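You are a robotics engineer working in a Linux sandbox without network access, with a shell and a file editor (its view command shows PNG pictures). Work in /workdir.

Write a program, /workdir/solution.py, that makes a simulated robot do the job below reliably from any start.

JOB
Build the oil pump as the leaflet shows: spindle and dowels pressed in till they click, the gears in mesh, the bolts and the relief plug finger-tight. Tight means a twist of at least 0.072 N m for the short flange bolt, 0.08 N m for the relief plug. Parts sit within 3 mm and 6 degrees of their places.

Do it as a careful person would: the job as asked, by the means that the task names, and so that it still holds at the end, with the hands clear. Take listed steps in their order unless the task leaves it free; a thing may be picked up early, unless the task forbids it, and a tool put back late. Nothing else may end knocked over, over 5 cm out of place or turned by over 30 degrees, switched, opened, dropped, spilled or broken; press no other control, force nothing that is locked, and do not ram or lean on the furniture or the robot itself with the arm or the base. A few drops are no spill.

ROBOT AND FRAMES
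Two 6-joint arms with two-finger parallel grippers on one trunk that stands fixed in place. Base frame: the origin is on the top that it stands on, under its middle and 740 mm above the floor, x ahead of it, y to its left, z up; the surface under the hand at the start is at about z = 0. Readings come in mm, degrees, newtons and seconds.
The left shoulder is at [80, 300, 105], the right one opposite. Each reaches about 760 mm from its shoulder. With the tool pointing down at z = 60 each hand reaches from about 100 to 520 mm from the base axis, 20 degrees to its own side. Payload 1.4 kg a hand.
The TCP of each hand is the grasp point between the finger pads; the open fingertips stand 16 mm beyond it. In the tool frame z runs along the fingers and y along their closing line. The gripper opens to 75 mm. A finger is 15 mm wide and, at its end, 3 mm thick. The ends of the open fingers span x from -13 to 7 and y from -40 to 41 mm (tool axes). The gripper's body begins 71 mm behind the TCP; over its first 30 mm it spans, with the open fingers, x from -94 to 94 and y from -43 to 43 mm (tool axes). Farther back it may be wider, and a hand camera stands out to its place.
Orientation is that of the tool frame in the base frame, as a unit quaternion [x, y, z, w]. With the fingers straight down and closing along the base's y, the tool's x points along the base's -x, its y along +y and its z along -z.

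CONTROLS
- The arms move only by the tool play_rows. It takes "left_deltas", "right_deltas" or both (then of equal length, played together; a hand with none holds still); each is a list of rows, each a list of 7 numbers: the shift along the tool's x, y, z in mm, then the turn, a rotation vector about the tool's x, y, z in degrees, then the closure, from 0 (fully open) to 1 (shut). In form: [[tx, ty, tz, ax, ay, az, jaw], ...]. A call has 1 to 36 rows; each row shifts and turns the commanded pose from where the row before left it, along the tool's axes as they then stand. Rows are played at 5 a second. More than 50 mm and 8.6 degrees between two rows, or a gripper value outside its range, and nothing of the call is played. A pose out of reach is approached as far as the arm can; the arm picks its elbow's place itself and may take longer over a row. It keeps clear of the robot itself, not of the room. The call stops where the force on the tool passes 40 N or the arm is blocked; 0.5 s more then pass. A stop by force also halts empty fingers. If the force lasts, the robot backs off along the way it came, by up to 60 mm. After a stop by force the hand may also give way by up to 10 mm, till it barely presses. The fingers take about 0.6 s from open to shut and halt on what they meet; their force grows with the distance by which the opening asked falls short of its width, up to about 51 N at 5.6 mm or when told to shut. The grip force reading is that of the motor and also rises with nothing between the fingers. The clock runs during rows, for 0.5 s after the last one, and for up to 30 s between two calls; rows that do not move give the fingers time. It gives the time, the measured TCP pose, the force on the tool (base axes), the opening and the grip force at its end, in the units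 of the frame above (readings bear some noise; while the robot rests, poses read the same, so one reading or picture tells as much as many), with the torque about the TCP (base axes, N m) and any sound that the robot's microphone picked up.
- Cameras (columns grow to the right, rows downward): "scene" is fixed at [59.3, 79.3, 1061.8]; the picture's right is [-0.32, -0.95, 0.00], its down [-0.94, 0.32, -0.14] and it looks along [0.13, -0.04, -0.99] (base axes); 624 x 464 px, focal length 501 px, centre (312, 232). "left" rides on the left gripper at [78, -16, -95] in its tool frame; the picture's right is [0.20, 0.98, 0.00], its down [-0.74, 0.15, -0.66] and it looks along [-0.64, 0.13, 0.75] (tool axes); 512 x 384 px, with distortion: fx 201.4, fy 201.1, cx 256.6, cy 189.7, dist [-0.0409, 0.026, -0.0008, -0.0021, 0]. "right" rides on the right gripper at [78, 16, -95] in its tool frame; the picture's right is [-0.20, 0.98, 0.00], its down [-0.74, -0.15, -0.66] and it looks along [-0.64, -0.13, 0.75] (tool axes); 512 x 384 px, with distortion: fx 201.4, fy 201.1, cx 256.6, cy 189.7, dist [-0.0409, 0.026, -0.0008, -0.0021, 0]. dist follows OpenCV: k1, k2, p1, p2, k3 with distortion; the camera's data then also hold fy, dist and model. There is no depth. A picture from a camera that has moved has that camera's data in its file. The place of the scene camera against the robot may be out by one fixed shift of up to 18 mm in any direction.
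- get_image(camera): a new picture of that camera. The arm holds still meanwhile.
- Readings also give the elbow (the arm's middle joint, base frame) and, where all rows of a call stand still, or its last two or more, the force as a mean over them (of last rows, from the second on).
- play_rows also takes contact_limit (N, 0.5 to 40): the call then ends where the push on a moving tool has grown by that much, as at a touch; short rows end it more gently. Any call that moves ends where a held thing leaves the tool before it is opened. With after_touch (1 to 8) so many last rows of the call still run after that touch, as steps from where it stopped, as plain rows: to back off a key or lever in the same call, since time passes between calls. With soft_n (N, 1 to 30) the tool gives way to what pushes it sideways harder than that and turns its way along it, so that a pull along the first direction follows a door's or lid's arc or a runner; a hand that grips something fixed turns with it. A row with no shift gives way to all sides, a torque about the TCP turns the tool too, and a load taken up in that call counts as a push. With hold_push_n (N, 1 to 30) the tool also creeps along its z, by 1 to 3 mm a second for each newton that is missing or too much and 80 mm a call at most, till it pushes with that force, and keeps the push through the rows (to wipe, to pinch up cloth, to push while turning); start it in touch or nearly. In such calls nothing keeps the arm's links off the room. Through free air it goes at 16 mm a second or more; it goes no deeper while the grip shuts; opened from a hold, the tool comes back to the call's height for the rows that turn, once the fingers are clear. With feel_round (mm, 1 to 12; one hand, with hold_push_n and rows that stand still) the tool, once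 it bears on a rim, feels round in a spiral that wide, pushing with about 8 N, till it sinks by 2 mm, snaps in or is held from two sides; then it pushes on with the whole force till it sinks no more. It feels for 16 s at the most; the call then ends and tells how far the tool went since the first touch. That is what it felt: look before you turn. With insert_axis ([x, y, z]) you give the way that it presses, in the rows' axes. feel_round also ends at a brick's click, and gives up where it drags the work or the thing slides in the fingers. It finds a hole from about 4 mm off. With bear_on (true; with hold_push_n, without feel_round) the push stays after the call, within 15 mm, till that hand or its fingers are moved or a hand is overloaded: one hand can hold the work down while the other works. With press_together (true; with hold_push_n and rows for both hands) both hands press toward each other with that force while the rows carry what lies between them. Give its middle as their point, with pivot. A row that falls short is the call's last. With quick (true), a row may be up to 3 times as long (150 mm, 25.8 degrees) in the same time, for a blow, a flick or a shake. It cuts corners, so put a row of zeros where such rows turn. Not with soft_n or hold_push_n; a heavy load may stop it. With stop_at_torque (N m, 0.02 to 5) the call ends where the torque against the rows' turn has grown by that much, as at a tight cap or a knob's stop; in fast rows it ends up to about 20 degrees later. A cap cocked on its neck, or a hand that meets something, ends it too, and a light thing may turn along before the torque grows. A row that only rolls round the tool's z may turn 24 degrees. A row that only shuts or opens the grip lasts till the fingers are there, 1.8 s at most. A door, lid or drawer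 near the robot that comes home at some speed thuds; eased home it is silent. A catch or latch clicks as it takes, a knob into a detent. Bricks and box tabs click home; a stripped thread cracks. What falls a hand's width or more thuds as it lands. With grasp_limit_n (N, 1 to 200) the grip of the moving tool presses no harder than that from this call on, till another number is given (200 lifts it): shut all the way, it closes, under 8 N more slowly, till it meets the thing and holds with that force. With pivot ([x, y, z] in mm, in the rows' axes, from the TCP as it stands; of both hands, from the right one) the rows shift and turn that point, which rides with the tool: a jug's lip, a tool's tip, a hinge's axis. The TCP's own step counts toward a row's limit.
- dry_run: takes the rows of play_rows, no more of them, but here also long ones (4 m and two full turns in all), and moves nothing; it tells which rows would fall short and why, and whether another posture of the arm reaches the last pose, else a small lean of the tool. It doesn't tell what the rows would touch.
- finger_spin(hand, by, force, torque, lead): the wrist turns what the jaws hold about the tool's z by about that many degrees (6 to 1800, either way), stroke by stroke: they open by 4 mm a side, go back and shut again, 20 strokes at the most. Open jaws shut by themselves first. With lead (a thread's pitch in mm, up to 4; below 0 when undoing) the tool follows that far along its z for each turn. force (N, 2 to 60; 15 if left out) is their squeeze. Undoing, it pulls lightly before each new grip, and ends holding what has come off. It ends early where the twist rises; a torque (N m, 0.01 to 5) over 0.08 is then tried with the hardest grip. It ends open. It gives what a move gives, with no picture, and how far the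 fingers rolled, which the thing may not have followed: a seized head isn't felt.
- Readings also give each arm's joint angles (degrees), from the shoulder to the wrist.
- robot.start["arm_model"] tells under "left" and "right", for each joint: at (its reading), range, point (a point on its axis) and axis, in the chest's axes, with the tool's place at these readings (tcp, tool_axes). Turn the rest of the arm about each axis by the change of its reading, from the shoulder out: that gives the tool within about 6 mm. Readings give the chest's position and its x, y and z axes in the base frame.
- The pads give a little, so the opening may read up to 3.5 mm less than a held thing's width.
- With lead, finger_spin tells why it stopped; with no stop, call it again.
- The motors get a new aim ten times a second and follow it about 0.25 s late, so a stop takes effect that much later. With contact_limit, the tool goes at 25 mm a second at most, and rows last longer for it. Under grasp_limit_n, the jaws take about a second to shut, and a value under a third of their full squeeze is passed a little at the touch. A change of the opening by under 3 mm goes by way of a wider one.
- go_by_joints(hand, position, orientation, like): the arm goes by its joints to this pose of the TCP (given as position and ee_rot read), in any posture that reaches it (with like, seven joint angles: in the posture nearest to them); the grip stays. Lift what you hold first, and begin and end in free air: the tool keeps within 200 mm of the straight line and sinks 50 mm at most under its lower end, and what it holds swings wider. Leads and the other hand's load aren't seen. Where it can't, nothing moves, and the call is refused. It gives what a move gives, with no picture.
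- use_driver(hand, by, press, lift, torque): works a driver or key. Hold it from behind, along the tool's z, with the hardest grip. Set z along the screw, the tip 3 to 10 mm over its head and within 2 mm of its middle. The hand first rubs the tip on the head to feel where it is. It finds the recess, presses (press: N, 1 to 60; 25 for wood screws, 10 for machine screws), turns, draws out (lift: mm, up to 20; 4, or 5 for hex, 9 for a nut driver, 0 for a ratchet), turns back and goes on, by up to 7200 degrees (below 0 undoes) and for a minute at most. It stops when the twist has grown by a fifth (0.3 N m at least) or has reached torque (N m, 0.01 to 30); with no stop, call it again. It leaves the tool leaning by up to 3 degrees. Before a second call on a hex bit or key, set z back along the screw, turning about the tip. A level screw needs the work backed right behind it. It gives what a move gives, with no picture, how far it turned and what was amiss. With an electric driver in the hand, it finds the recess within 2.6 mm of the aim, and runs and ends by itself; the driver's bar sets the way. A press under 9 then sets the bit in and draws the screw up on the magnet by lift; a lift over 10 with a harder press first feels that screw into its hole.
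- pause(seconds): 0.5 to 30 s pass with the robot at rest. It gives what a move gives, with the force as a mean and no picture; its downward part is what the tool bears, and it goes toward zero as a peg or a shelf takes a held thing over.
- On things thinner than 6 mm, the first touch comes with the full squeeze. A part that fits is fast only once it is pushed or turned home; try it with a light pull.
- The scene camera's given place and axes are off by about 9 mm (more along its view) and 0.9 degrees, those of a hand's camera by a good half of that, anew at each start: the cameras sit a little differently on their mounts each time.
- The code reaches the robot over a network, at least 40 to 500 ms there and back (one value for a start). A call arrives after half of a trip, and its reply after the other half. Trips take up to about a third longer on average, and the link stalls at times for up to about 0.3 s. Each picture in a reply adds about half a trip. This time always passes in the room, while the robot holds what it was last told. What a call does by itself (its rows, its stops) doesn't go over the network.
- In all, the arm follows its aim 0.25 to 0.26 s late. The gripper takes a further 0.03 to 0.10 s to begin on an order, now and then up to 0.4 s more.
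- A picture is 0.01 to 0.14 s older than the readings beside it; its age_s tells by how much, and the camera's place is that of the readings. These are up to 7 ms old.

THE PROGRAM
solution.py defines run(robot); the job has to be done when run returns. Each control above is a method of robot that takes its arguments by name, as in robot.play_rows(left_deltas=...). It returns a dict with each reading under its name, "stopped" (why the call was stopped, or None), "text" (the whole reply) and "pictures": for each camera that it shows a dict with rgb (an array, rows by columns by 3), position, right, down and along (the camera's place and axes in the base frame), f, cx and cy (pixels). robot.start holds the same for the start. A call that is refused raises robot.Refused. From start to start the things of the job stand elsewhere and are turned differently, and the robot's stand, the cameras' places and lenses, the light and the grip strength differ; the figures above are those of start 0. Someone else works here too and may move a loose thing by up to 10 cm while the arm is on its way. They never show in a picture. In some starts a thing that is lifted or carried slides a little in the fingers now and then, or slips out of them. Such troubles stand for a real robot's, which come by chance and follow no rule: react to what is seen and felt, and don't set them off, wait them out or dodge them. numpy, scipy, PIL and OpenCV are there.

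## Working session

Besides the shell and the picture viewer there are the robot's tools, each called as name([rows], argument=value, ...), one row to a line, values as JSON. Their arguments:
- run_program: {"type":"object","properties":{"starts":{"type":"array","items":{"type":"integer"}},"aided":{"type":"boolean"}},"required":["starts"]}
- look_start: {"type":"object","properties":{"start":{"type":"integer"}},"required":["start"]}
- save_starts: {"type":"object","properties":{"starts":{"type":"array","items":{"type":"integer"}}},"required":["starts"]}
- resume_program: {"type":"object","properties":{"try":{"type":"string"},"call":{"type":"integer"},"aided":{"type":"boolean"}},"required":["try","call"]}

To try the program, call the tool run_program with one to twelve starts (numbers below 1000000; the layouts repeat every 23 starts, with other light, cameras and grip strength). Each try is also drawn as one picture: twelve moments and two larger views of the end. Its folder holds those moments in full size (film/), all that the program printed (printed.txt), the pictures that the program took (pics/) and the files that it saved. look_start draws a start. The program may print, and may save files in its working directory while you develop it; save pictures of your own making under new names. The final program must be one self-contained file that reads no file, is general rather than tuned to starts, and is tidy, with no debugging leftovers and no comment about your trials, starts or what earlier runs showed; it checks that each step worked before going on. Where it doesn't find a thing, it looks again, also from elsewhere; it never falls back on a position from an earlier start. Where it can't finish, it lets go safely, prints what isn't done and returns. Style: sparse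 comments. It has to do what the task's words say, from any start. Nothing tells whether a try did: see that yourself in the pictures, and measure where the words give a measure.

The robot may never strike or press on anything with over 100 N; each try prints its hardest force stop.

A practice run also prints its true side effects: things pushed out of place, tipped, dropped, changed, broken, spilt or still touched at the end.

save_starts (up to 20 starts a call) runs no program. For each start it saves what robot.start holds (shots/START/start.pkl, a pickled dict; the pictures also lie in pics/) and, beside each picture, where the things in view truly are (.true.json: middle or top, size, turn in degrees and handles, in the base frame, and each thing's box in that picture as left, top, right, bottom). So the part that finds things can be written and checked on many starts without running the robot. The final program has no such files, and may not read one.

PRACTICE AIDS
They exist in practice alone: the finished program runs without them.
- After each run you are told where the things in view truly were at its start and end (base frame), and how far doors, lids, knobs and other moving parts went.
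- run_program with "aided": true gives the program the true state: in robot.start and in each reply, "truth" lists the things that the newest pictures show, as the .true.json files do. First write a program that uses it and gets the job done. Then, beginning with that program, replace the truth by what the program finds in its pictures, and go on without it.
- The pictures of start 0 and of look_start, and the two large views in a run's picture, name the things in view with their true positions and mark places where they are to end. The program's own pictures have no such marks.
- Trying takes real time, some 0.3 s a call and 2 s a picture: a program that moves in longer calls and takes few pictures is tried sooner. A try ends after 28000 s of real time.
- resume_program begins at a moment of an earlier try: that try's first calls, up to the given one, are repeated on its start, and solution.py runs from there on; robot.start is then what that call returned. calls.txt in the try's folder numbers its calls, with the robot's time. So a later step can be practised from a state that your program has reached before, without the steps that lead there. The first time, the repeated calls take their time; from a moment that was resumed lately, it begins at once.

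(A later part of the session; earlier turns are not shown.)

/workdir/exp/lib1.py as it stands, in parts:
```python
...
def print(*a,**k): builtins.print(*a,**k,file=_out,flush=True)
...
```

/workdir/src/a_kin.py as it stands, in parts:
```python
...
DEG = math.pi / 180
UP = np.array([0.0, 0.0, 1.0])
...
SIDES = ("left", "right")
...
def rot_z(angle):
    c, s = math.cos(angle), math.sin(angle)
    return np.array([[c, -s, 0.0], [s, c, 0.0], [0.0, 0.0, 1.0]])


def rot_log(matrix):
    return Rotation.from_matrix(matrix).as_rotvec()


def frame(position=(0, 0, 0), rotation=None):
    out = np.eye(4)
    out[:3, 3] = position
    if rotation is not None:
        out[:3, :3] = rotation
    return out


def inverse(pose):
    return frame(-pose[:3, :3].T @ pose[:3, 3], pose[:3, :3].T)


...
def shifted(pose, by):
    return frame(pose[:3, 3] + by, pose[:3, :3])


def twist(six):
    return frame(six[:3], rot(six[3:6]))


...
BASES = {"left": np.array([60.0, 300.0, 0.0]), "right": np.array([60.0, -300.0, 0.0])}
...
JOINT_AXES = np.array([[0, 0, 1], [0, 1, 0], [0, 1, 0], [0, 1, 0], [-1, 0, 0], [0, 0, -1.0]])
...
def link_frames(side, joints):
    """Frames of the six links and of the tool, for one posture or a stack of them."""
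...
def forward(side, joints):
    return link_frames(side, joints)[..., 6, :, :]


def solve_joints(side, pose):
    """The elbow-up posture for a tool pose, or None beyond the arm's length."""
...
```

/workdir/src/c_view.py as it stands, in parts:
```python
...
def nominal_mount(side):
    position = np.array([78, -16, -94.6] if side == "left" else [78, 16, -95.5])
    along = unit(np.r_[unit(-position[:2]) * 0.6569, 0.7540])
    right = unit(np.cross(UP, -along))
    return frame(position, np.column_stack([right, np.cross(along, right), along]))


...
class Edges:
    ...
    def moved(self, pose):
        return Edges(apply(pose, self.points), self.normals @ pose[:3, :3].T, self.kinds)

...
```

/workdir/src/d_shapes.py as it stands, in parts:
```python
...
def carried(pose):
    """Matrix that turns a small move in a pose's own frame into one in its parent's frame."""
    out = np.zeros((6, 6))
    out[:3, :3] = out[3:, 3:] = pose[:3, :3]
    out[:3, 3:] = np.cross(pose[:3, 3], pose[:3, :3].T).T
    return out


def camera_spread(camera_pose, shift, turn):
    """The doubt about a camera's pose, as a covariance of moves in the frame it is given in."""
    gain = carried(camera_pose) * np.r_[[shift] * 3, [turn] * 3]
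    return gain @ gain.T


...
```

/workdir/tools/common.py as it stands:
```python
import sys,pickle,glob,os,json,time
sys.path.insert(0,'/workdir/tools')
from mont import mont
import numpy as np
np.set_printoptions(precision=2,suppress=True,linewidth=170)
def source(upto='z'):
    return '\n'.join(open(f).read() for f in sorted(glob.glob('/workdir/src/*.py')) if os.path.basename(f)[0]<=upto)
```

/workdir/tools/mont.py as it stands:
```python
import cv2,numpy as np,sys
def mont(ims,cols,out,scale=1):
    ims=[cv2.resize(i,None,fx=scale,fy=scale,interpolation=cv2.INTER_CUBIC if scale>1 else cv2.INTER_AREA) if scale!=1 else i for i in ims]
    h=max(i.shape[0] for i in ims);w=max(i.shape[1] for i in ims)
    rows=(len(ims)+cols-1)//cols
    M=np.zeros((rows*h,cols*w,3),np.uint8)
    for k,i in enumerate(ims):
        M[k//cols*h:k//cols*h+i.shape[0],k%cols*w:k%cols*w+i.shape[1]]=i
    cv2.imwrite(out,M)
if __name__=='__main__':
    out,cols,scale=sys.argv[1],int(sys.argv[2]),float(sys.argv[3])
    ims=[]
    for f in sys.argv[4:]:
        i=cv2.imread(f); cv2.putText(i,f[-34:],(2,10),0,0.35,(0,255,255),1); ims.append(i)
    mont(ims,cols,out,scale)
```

```bash
cd /workdir; cat > src/e_calib.py <<'E'


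# -------------------------------------------------------- self-calibration

LINK_MASSES = np.array([0, 1.4, 1.0, 0.45, 0.4, 0.75])
LINK_CENTRES = np.array([[0, 0, 0], [0, 0, 130], [-55, 0, 120], [-55, 0, 55], [0, 0, 0], [0, 0, 70.0]])

# Usual value and spread of each error of an arm: joint zeros, sag, play and two harmonics
# (degrees), then the shift and turn of the base and of the camera.
ERROR_MEAN, ERROR_SPREAD = np.array([
    [[0, 0, 0, -0.5, 0, 0], [0.8, 0.8, 1.0, 2.5, 2.0, 2.0]],
    [[0, 0.04, 0.05, 0.28, 0.25, 0], [0, 0.03, 0.06, 0.15, 0.3, 0]],
    [[0, 0, 0, 0.2, 0.15, 0], [0, 0, 0, 0.07, 0.12, 0]],
    [[0, 0, 0, 0, 0, 0], [0.3, 0.2, 0.2, 0.25, 0.25, 0.12]],
    [[0, 0, 0, 0, 0, 0], [0.3, 0.2, 0.2, 0.25, 0.3, 0.1]],
    [[0, 0, 0, 0, -0.7 * DEG, 0], [12, 8, 6, 0.5 * DEG, 0.5 * DEG, 0]],
    [[0, 0, 0, 0, 0, 0], [0.3, 0.3, 0.4, 0.12 * DEG, 0.1 * DEG, 0.15 * DEG]],
]).transpose(1, 0, 2).reshape(2, -1)


def joint_screws(frames):
    """For each joint, the move in the base frame that one radian of it gives."""
    axes = np.einsum("kij,kj->ki", frames[:6, :3, :3], JOINT_AXES)
    return np.hstack([np.cross(frames[:6, :3, 3], axes), axes]).T


def joint_error_terms(side, joints):
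    frames = link_frames(side, joints)
    centres = np.einsum("kij,kj->ki", frames[:6, :3, :3], LINK_CENTRES) + frames[:6, :3, 3]
    weights = -9.81e-3 * LINK_MASSES[:, None] * UP
    loads = np.cumsum(np.hstack([weights, np.cross(centres, weights)])[::-1], 0)[::-1]
    torque = (loads * joint_screws(frames).T).sum(1)
    terms = np.ones(6), torque, np.tanh(torque / 0.1), np.sin(joints), np.cos(joints)
    return np.hstack([np.diag(term) for term in terms]) * DEG


class ArmModel:
    """Where an arm truly is, given what its motors read."""

    def __init__(self, side):
        self.side, self.errors, self.mount = side, ERROR_MEAN.copy(), nominal_mount(side)

    def base(self):
        return frame(BASES[self.side]) @ twist(self.errors[30:36]) @ frame(-BASES[self.side])

    def true_joints(self, joints, terms=None):
        return joints + (joint_error_terms(self.side, joints) if terms is None else terms) @ self.errors[:30]

    def tool(self, joints):
        return self.base() @ forward(self.side, self.true_joints(joints))

    def camera(self, joints, terms=None):
        """The camera's pose, and how each error moves it."""
        terms = joint_error_terms(self.side, joints) if terms is None else terms
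        frames = self.base() @ link_frames(self.side, self.true_joints(joints, terms))
        pose = frames[6] @ self.mount @ twist(self.errors[36:])
        return pose, np.hstack([joint_screws(frames) @ terms, carried(frame(BASES[self.side])), carried(pose)])

    def joints_for(self, pose):
        """The readings at which the tool truly has this pose, or None."""
        goal = solve_joints(self.side, inverse(self.base()) @ pose)
        if goal is None:
            return None
        joints = goal - self.errors[:6] * DEG
        for _ in range(2):
            joints = joints + goal - self.true_joints(joints)
        return joints


class Sighting:
    """A thing's pose as a hand camera saw it; the spot is shared until the thing is moved."""

    def __init__(self, view, spot, pose, information):
        self.side, self.joints, self.spot, self.pose = view.camera, view.joints, spot, pose
        self.terms = joint_error_terms(view.camera, view.joints)
        wobble = camera_spread(inverse(pose), 0.3, 0.08 * DEG)
        self.information = np.linalg.solve(np.eye(6) + information @ wobble, information)


class Spot:
    def __init__(self, pose):
        self.pose = pose


def adjust(models, sightings, rounds):
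    """Finds the arms' errors and the things' places on the bench that explain all sightings."""
    spots = list({id(s.spot): s.spot for s in sightings}.values())
    n, planar = len(ERROR_MEAN), [0, 1, 5]
    first = {id(spot): 2 * n + 3 * k for k, spot in enumerate(spots)}
    misfits = []
    for tolerance in rounds:
        matrix = np.diag(np.r_[np.ones(2 * n), np.tile([1e-4, 1e-4, 1.0], len(spots))])
        pull = np.zeros(len(matrix))
        pull[:2 * n] = np.concatenate([(ERROR_MEAN - models[side].errors) / (ERROR_SPREAD + 1e-12) for side in SIDES])
        misfits = []
        for s in sightings:
            camera, gains = models[s.side].camera(s.joints, s.terms)
            off = inverse(camera @ s.pose) @ s.spot.pose
            miss = np.r_[off[:3, 3], rot_log(off[:3, :3])]
            slide = carried(frame(rotation=s.spot.pose[:3, :3].T))[:, planar]
            slope = np.hstack([carried(inverse(s.spot.pose)) @ gains * ERROR_SPREAD, -slide])
            misfits.append(float(miss @ s.information @ miss))
            weighted = slope.T @ s.information / (1 + misfits[-1] / tolerance ** 2)
            at = np.r_[np.arange(n) + n * SIDES.index(s.side), np.arange(3) + first[id(s.spot)]]
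            matrix[np.ix_(at, at)] += weighted @ slope
            pull[at] += weighted @ miss
        step = np.linalg.solve(matrix, pull)
        for k, side in enumerate(SIDES):
            models[side].errors = models[side].errors + step[k * n:(k + 1) * n] * ERROR_SPREAD
        for spot, (x, y, turn) in zip(spots, step[2 * n:].reshape(-1, 3)):
            spot.pose = frame(spot.pose[:3, 3] + [x, y, 0], rot_z(turn) @ spot.pose[:3, :3])
    return np.array(misfits)
E
cat > tools/sub.py <<'E'
from common import *
exec(source('e'))
obs,mounts=pickle.load(open('obs.pkl','rb'))
rng=np.random.default_rng(0)
for nfar,nnear in((4,0),(7,0),(12,0),(7,3),(12,8)):
  E=[];Z=[];MF=[]
  for s in(0,10,18,5):
    ob=[o for o in obs if o['s']==s and o['f']>(0.93 if 'holder' in o['name'] else 0.8) and o['tag']!='jaw']
    for rep in range(4):
        use=set()
        for side in SIDES:
            for sel,n in((lambda t:t is None,nfar),(lambda t:t is not None,nnear)):
                ts=sorted({o['time'] for o in ob if o['side']==side and sel(o['tag'])});use|=set(rng.permutation(ts)[:n])
        models={k:ArmModel(k) for k in SIDES}
        for k in SIDES: models[k].mount=mounts[s,k]
        spots={o['name']:Spot(shifted(o['W'],[5,5,0])) for o in ob}
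        class V: pass
        S=[]
        for o in ob:
            v=V();v.camera=o['side'];v.joints=o['q']
            if o['time'] in use: S.append(Sighting(v,spots[o['name']],o['P'],o['inf']))
        t=time.time();mf=adjust(models,S,(1000,100,20,6,4,4));t=time.time()-t;MF+=list(mf)
        for o in ob:
            if o['time'] not in use and o['tag']==o['name']:
                T=models[o['side']].camera(o['q'])[0]@o['P'];W=spots[o['name']].pose
                E.append(np.r_[T[:3,3]-W[:3,3],rot_log(T[:3,:3]@W[:3,:3].T)/DEG])
        Z+=[spots[o['name']].pose[:2,3]-o['W'][:2,3] for o in ob[:4]]
  print(nfar,nnear,np.median(np.abs(E),0),np.percentile(np.abs(E),95,0),np.std(Z,0),np.percentile(MF,[50,95]),round(t,2))
E
python3 tools/sub.py
```

```text
4 0 [0.61 0.64 0.54 0.16 0.18 0.12] [1.73 1.99 1.56 0.55 0.57 0.32] [5.3  1.43] [1.21 4.83] 0.06
7 0 [0.52 0.49 0.6  0.13 0.17 0.1 ] [1.4  1.6  1.56 0.53 0.54 0.29] [5.62 1.33] [1.57 5.17] 0.12
12 0 [0.5  0.46 0.68 0.14 0.19 0.1 ] [1.17 1.29 1.45 0.49 0.52 0.25] [5.79 1.68] [1.96 5.87] 0.22
7 3 [0.48 0.41 0.42 0.13 0.16 0.11] [1.26 1.14 1.39 0.44 0.54 0.27] [5.29 1.56] [1.93 6.99] 0.19
12 8 [0.47 0.38 0.45 0.14 0.19 0.12] [1.25 1.08 1.22 0.45 0.65 0.23] [5.48 1.79] [2.67 7.58] 0.36
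```

```bash
cd /workdir && ls -la . src exp tools runs
```

```text
.:
total 860
drwxr-xr-x 10 agent agent   4096 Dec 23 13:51 .
drwxr-xr-x 22 root  root    4096 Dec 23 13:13 ..
-rw-r--r--  1 agent agent    783 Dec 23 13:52 G.pkl
-rw-r--r--  1 agent agent    464 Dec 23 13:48 V.npy
drwxr-xr-x  2 agent agent   4096 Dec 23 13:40 exp
-rw-r--r--  1 agent agent  61482 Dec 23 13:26 layouts.pkl
-rw-r--r--  1 agent agent 371394 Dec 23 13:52 obs.pkl
-rw-r--r--  1 agent agent 372101 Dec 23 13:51 obs_gamma.pkl
drwxr-xr-x  2 agent agent   4096 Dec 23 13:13 pics
drwxr-xr-x 10 agent agent   4096 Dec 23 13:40 runs
drwxr-xr-x 82 agent agent   4096 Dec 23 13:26 shots
-rw-r--r--  1 agent agent  13306 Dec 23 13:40 solution.py
drwxr-xr-x  2 agent agent   4096 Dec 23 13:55 src
drwxr-xr-x  3 agent agent   4096 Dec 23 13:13 start0
drwxr-xr-x  2 agent agent   4096 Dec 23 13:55 tools
drwxr-xr-x  2 agent agent   4096 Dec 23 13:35 v

exp:
total 28
drwxr-xr-x  2 agent agent 4096 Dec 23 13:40 .
drwxr-xr-x 10 agent agent 4096 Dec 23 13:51 ..
-rw-r--r--  1 agent agent 1551 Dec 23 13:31 e1.py
-rw-r--r--  1 agent agent 1269 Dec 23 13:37 e2.py
-rw-r--r--  1 agent agent 2280 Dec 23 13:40 e3.py
-rw-r--r--  1 agent agent 2324 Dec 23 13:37 lib0.py
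-rw-r--r--  1 agent agent 1751 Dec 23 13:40 lib1.py

runs:
total 40
drwxr-xr-x 10 agent agent 4096 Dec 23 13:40 .
drwxr-xr-x 10 agent agent 4096 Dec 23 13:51 ..
drwxr-xr-x  3 agent agent 4096 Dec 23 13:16 002_start1
drwxr-xr-x  4 agent agent 4096 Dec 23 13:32 006_start0
drwxr-xr-x  4 agent agent 4096 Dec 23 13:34 007_start0
drwxr-xr-x  4 agent agent 4096 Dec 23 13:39 008_start0
drwxr-xr-x  4 agent agent 4096 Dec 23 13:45 009_start0
drwxr-xr-x  4 agent agent 4096 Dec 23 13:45 009_start10
drwxr-xr-x  4 agent agent 4096 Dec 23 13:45 009_start18
drwxr-xr-x  4 agent agent 4096 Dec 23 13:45 009_start5

src:
total 48
drwxr-xr-x  2 agent agent  4096 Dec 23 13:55 .
drwxr-xr-x 10 agent agent  4096 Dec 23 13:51 ..
-rw-r--r--  1 agent agent  4239 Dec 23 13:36 a_kin.py
-rw-r--r--  1 agent agent  5036 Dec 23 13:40 b_room.py
-rw-r--r--  1 agent agent 10877 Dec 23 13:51 c_view.py
-rw-r--r--  1 agent agent  3618 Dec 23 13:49 d_shapes.py
-rw-r--r--  1 agent agent  5368 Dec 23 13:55 e_calib.py

tools:
total 64
drwxr-xr-x  2 agent agent 4096 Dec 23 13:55 .
drwxr-xr-x 10 agent agent 4096 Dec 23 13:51 ..
-rw-r--r--  1 agent agent  313 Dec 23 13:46 common.py
-rw-r--r--  1 agent agent 2569 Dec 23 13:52 err.py
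-rw-r--r--  1 agent agent  923 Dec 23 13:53 err2.py
-rw-r--r--  1 agent agent 4252 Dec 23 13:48 fing.py
-rw-r--r--  1 agent agent 4896 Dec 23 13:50 geo.py
-rw-r--r--  1 agent agent 2144 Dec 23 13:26 lay.py
-rw-r--r--  1 agent agent  718 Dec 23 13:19 mont.py
-rw-r--r--  1 agent agent 1486 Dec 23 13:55 sub.py
-rw-r--r--  1 agent agent  664 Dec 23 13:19 tab.py
-rw-r--r--  1 agent agent  687 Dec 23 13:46 v1.py
-rw-r--r--  1 agent agent  471 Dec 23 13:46 v2.py
-rw-r--r--  1 agent agent  774 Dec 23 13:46 v3.py
```

```bash
cd /workdir && cat src/a_kin.py src/b_room.py exp/lib1.py
```

```text
import itertools
import math

import cv2
import numpy as np
from scipy import ndimage, optimize
from scipy.spatial.transform import Rotation

DEG = math.pi / 180
UP = np.array([0.0, 0.0, 1.0])
FLIP = np.diag([-1.0, 1.0, -1.0])
SIDES = ("left", "right")


# ---------------------------------------------------------------- geometry

def rot(vector):
    return cv2.Rodrigues(np.array(vector, float))[0]


def rot_z(angle):
    c, s = math.cos(angle), math.sin(angle)
    return np.array([[c, -s, 0.0], [s, c, 0.0], [0.0, 0.0, 1.0]])


def rot_log(matrix):
    return Rotation.from_matrix(matrix).as_rotvec()


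def frame(position=(0, 0, 0), rotation=None):
    out = np.eye(4)
    out[:3, 3] = position
    if rotation is not None:
        out[:3, :3] = rotation
    return out


def inverse(pose):
    return frame(-pose[:3, :3].T @ pose[:3, 3], pose[:3, :3].T)


def apply(pose, points):
    return np.asarray(points, float) @ pose[:3, :3].T + pose[:3, 3]


def shifted(pose, by):
    return frame(pose[:3, 3] + by, pose[:3, :3])


def twist(six):
    return frame(six[:3], rot(six[3:6]))


def unit(vector):
    return vector / (np.linalg.norm(vector, axis=-1, keepdims=True) + 1e-12)


def length(vector):
    return np.linalg.norm(vector, axis=-1)


def wrap(angle, period=2 * math.pi):
    return (angle + period / 2) % period - period / 2


def heading(pose):
    return math.atan2(pose[1, 0], pose[0, 0])


def hand_down(position, yaw, lean=0.0):
    """Tool pose whose camera looks towards yaw; lean swings the fingers that way."""
    return frame(position, rot_z(yaw) @ rot([0, -lean, 0]) @ FLIP)


# -------------------------------------------------------------- kinematics

BASES = {"left": np.array([60.0, 300.0, 0.0]), "right": np.array([60.0, -300.0, 0.0])}
LINKS = np.array([[0, 0, 105], [20, 0, 0], [0, 0, 264], [-60, 0, 245], [0, 0, 74], [0, 0, 0.0]])
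JOINT_AXES = np.array([[0, 0, 1], [0, 1, 0], [0, 1, 0], [0, 1, 0], [-1, 0, 0], [0, 0, -1.0]])
WRIST_TO_TCP = np.array([44.0, 0.0, 166.3])
JOINT_LOW = np.array([-148, -88, 2, -88, -88, -118]) * DEG
JOINT_HIGH = np.array([148, 118, 175, 88, 88, 118]) * DEG


def joints_from_reading(side, angles):
    sign = 1 if side == "left" else -1
    a = np.array(angles, float)
    return np.array([-sign * a[0], a[1], a[3], a[4], sign * (a[5] - 90), sign * a[6]]) * DEG


def link_frames(side, joints):
    """Frames of the six links and of the tool, for one posture or a stack of them."""
    joints = np.asarray(joints, float)
    pose = np.broadcast_to(frame(BASES[side]), joints.shape[:-1] + (4, 4))
    frames = []
    for k, axis in enumerate(JOINT_AXES):
        main = int(np.argmax(abs(axis)))
        i, j = (main + 1) % 3, (main + 2) % 3
        angle = joints[..., k] * axis[main]
        step = np.broadcast_to(frame(LINKS[k]), pose.shape).copy()
        step[..., i, i] = step[..., j, j] = np.cos(angle)
        step[..., j, i] = np.sin(angle)
        step[..., i, j] = -np.sin(angle)
        pose = pose @ step
        frames.append(pose)
    return np.stack(frames + [pose @ frame(WRIST_TO_TCP)], axis=-3)


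def forward(side, joints):
    return link_frames(side, joints)[..., 6, :, :]


def solve_joints(side, pose):
    """The elbow-up posture for a tool pose, or None beyond the arm's length."""
    wrist = apply(pose, -WRIST_TO_TCP) - BASES[side]
    yaw = math.atan2(wrist[1], wrist[0])
    r = rot_z(-yaw) @ pose[:3, :3] @ FLIP
    pitch = math.atan2(r[0, 2], r[2, 2])
    roll = -math.asin(max(-1.0, min(1.0, r[1, 2])))
    spin = math.atan2(r[1, 0], r[1, 1])
    out = math.hypot(wrist[0], wrist[1]) + 74 * math.sin(pitch) - 20
    up = wrist[2] + 74 * math.cos(pitch) - 105
    upper, fore = 264.0, math.hypot(60, 245)
    cosine = (out * out + up * up - upper * upper - fore * fore) / (2 * upper * fore)
    if abs(cosine) >= 1:
        return None
    bend = math.acos(cosine)
    shoulder = math.atan2(out, up) - math.atan2(fore * math.sin(bend), upper + fore * cosine)
    elbow = bend + math.atan2(60, 245)
    return np.array([yaw, shoulder, elbow, math.pi + pitch - shoulder - elbow, roll, spin])


def joint_margin(joints):
    if joints is None:
        return -1.0
    return float(min((joints - JOINT_LOW).min(), (JOINT_HIGH - joints).min()))


# ---------------------------------------------------- obstacles and routes

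def arm_spheres(side, opening, load=()):
    """Rows of link number, centre in that link's frame and radius."""
    half, off = opening / 2, (-16 if side == "left" else 16)
    rows = [(0, 0, 0, -75, 48), (0, 10, 0, -5, 48)]
    rows += [(1, 0, 0, z, 36) for z in (55, 105, 155, 205)] + [(1, 0, 0, 264, 52), (2, -55, 0, 55, 48)]
    rows += [(2, -60, 0, z, 34) for z in (110, 155, 200)] + [(3, 0, 0, 0, 42), (3, -62, 0, 68, 38)]
    rows += [(6, -44, 0, -166, 36), (6, -44, 0, -125, 36), (6, -44, 0, -95, 40)]
    rows += [(6, 86, off, -103, 19), (6, 55, off, -108, 12), (6, 25, off / 2, -112, 12)]
    for s in (-1, 1):
        rows += [(6, -62, s * 30, -82, 25), (6, -20, s * 30, -80, 22), (6, -55, s * (half + 32), -66, 20),
                 (6, -28, s * (half + 20), -52, 20), (6, -2, s * (half + 14), -54, 15),
                 (6, -13, s * (half + 7), -30, 18), (6, -7, s * (half + 2), -10, 12),
                 (6, -3, s * half, 7, 9)]
    return np.array(rows + [(6, *sphere) for sphere in load], float)


def sphere_centres(side, joints, spheres):
    frames = link_frames(side, joints)[..., spheres[:, 0].astype(int), :, :]
    return np.einsum("...ij,...j->...i", frames[..., :3, :3], spheres[:, 1:4]) + frames[..., :3, 3]


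def post_distance(points, centre, radius, height):
    side = length(points[..., :2] - centre[:2]) - radius
    above = points[..., 2] - height
    return np.hypot(np.maximum(side, 0), np.maximum(above, 0)) + np.minimum(np.maximum(side, above), 0)


def box_distance(points, pose, low, high):
    local = apply(inverse(pose), points)
    out = np.maximum(np.subtract(low, local), local - np.asarray(high))
    return length(np.maximum(out, 0)) + np.minimum(out.max(-1), 0)


def leaflet_distance(points, pose):
    """The pose is the middle of the leaflet's foot line, with y pointing behind it."""
    x, y, z = np.moveaxis(apply(inverse(pose), points), -1, 0)
    out = np.stack([abs(x) - 212, np.maximum(0.42 * z - 0.907 * y, z - 268)], -1)
    return length(np.maximum(out, 0)) + np.minimum(out.max(-1), 0)


class Room:
    """What one arm has to keep clear of."""

    def __init__(self, side, spheres, other=None, leaflet=None, posts=(), boxes=(), floor=0.0):
        self.side, self.spheres, self.other, self.leaflet = side, spheres, other, leaflet
        self.posts = [(np.zeros(2), 27, 1500), (np.zeros(2), 46, 115), (np.zeros(2), 54, 50)] + list(posts)
        self.boxes, self.floor = boxes, floor

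    def clearance(self, joints):
        points, radii = sphere_centres(self.side, joints, self.spheres), self.spheres[:, 4]
        trunk, hand = self.spheres[:, 0] <= 1, self.spheres[:, 0] == 6
        moving = points[..., ~trunk, :]
        gaps = [moving[..., 2] - self.floor]
        gaps += [post_distance(moving, *post) for post in self.posts]
        gaps += [box_distance(moving, *box) for box in self.boxes]
        if self.leaflet is not None:
            gaps.append(leaflet_distance(moving, self.leaflet))
        gap = (np.min(gaps, 0) - radii[~trunk]).min(-1)
        pairs = [(points[..., hand, :], radii[hand], points[..., trunk, :], radii[trunk])]
        if self.other is not None:
            pairs.append((points, radii, self.other[0], self.other[1] + 10))
        for a, radius_a, b, radius_b in pairs:
            between = length(a[..., :, None, :] - b[..., None, :, :]) - radius_a[:, None] - radius_b
            gap = np.minimum(gap, between.min((-1, -2)))
        return gap

    def passable(self, a, b, margin):
        steps = np.linspace(a, b, 3 + int(abs(b - a).max() / (2.5 * DEG)))
        gaps = self.clearance(steps)
        away = np.minimum(gaps[0] + abs(steps - a).max(1) * 20, gaps[-1] + abs(steps - b).max(1) * 20)
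        return bool((gaps >= np.minimum(margin, away - 2)).all())

    def route(self, start, goal, margin=15.0):
        """Postures from start to goal with clear straight joint moves between them, or None."""
        if self.passable(start, goal, margin):
            return [start, goal]
        random = np.random.default_rng(0)
        spread = np.array([14, 16, 22, 22, 12, 35]) * DEG
        vias = start + (goal - start) * random.random((500, 1))
        vias += random.normal(size=(500, 6)) * spread * random.uniform(0.3, 1.5, (500, 1))
        vias = np.clip(vias, JOINT_LOW + 5 * DEG, JOINT_HIGH - 4 * DEG)
        vias = vias[(self.clearance(vias) > margin) & (vias[:, 2] > 30 * DEG)]
        vias = vias[np.argsort(length((vias - start) / spread) + length((vias - goal) / spread))][:120]
        first, last = [], []
        for via in vias:
            ends = self.passable(start, via, margin), self.passable(via, goal, margin)
            if all(ends):
                return [start, via, goal]
            first += [via] * ends[0]
            last += [via] * ends[1]
        for a, b in itertools.product(first[:12], last[:12]):
            if self.passable(a, b, margin):
                return [start, a, b, goal]
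        return None
import pickle,time,builtins
_out=open('out.txt','w')
def print(*a,**k): builtins.print(*a,**k,file=_out,flush=True)
LOG=[]
class XArm:
    def __init__(s,robot,side):
        s.r=robot;s.side=side;s.last=robot.start;s.jaw=0.;s.cmd=s.meas()
    def meas(s): return frame(s.last[s.side+'_position'],Rotation.from_quat(s.last[s.side+'_ee_rot']).as_matrix())
    def q(s): return joints_from_reading(s.side,s.last[s.side+'_joint angles'])
    def play(s,poses,**kw):
        rows=[]
        for T in poses:
            d=inverse(s.cmd)@T;rows.append([float(x) for x in(*d[:3,3],*(rot_log(d[:3,:3])/DEG),s.jaw)]);s.cmd=T
        for i in range(0,len(rows),36):
            s.last=s.r.play_rows(**{s.side+'_deltas':rows[i:i+36]},**kw)
            extra=[l for l in s.last['text'].split('\n') if not l.startswith(('left','right','time','chest'))]
            print(s.side,s.last['time_s'],len(rows),np.round(s.meas()[:3,3]-s.cmd[:3,3],1),s.last['stopped'],extra)
        return s.last
    def go(s,q,room):
        path=room.route(solve_joints(s.side,s.cmd),q)
        if path is None: print('no path');return False
        poses=[]
        for a,b in zip(path,path[1:]):
            n=1
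            while True:
                Ts=forward(s.side,np.linspace(a,b,n+1))
                if all(length(A[:3,3]-B[:3,3])<45 and length(rot_log(A[:3,:3].T@B[:3,:3]))<8.4*DEG for A,B in zip(Ts,Ts[1:])): break
                n+=1
            poses+=list(Ts[1:])
        s.play(poses+poses[-1:]*2)
        if length(s.meas()[:3,3]-s.cmd[:3,3])>12: s.cmd=s.meas();print('reset')
        return True
    def pic(s,tag,cam=None):
        r=s.r.get_image(camera=cam or s.side)
        d=dict(s.last);d.update(r);d['tag']=tag;d['side']=s.side;d['cmd']=s.cmd;LOG.append(d)
```

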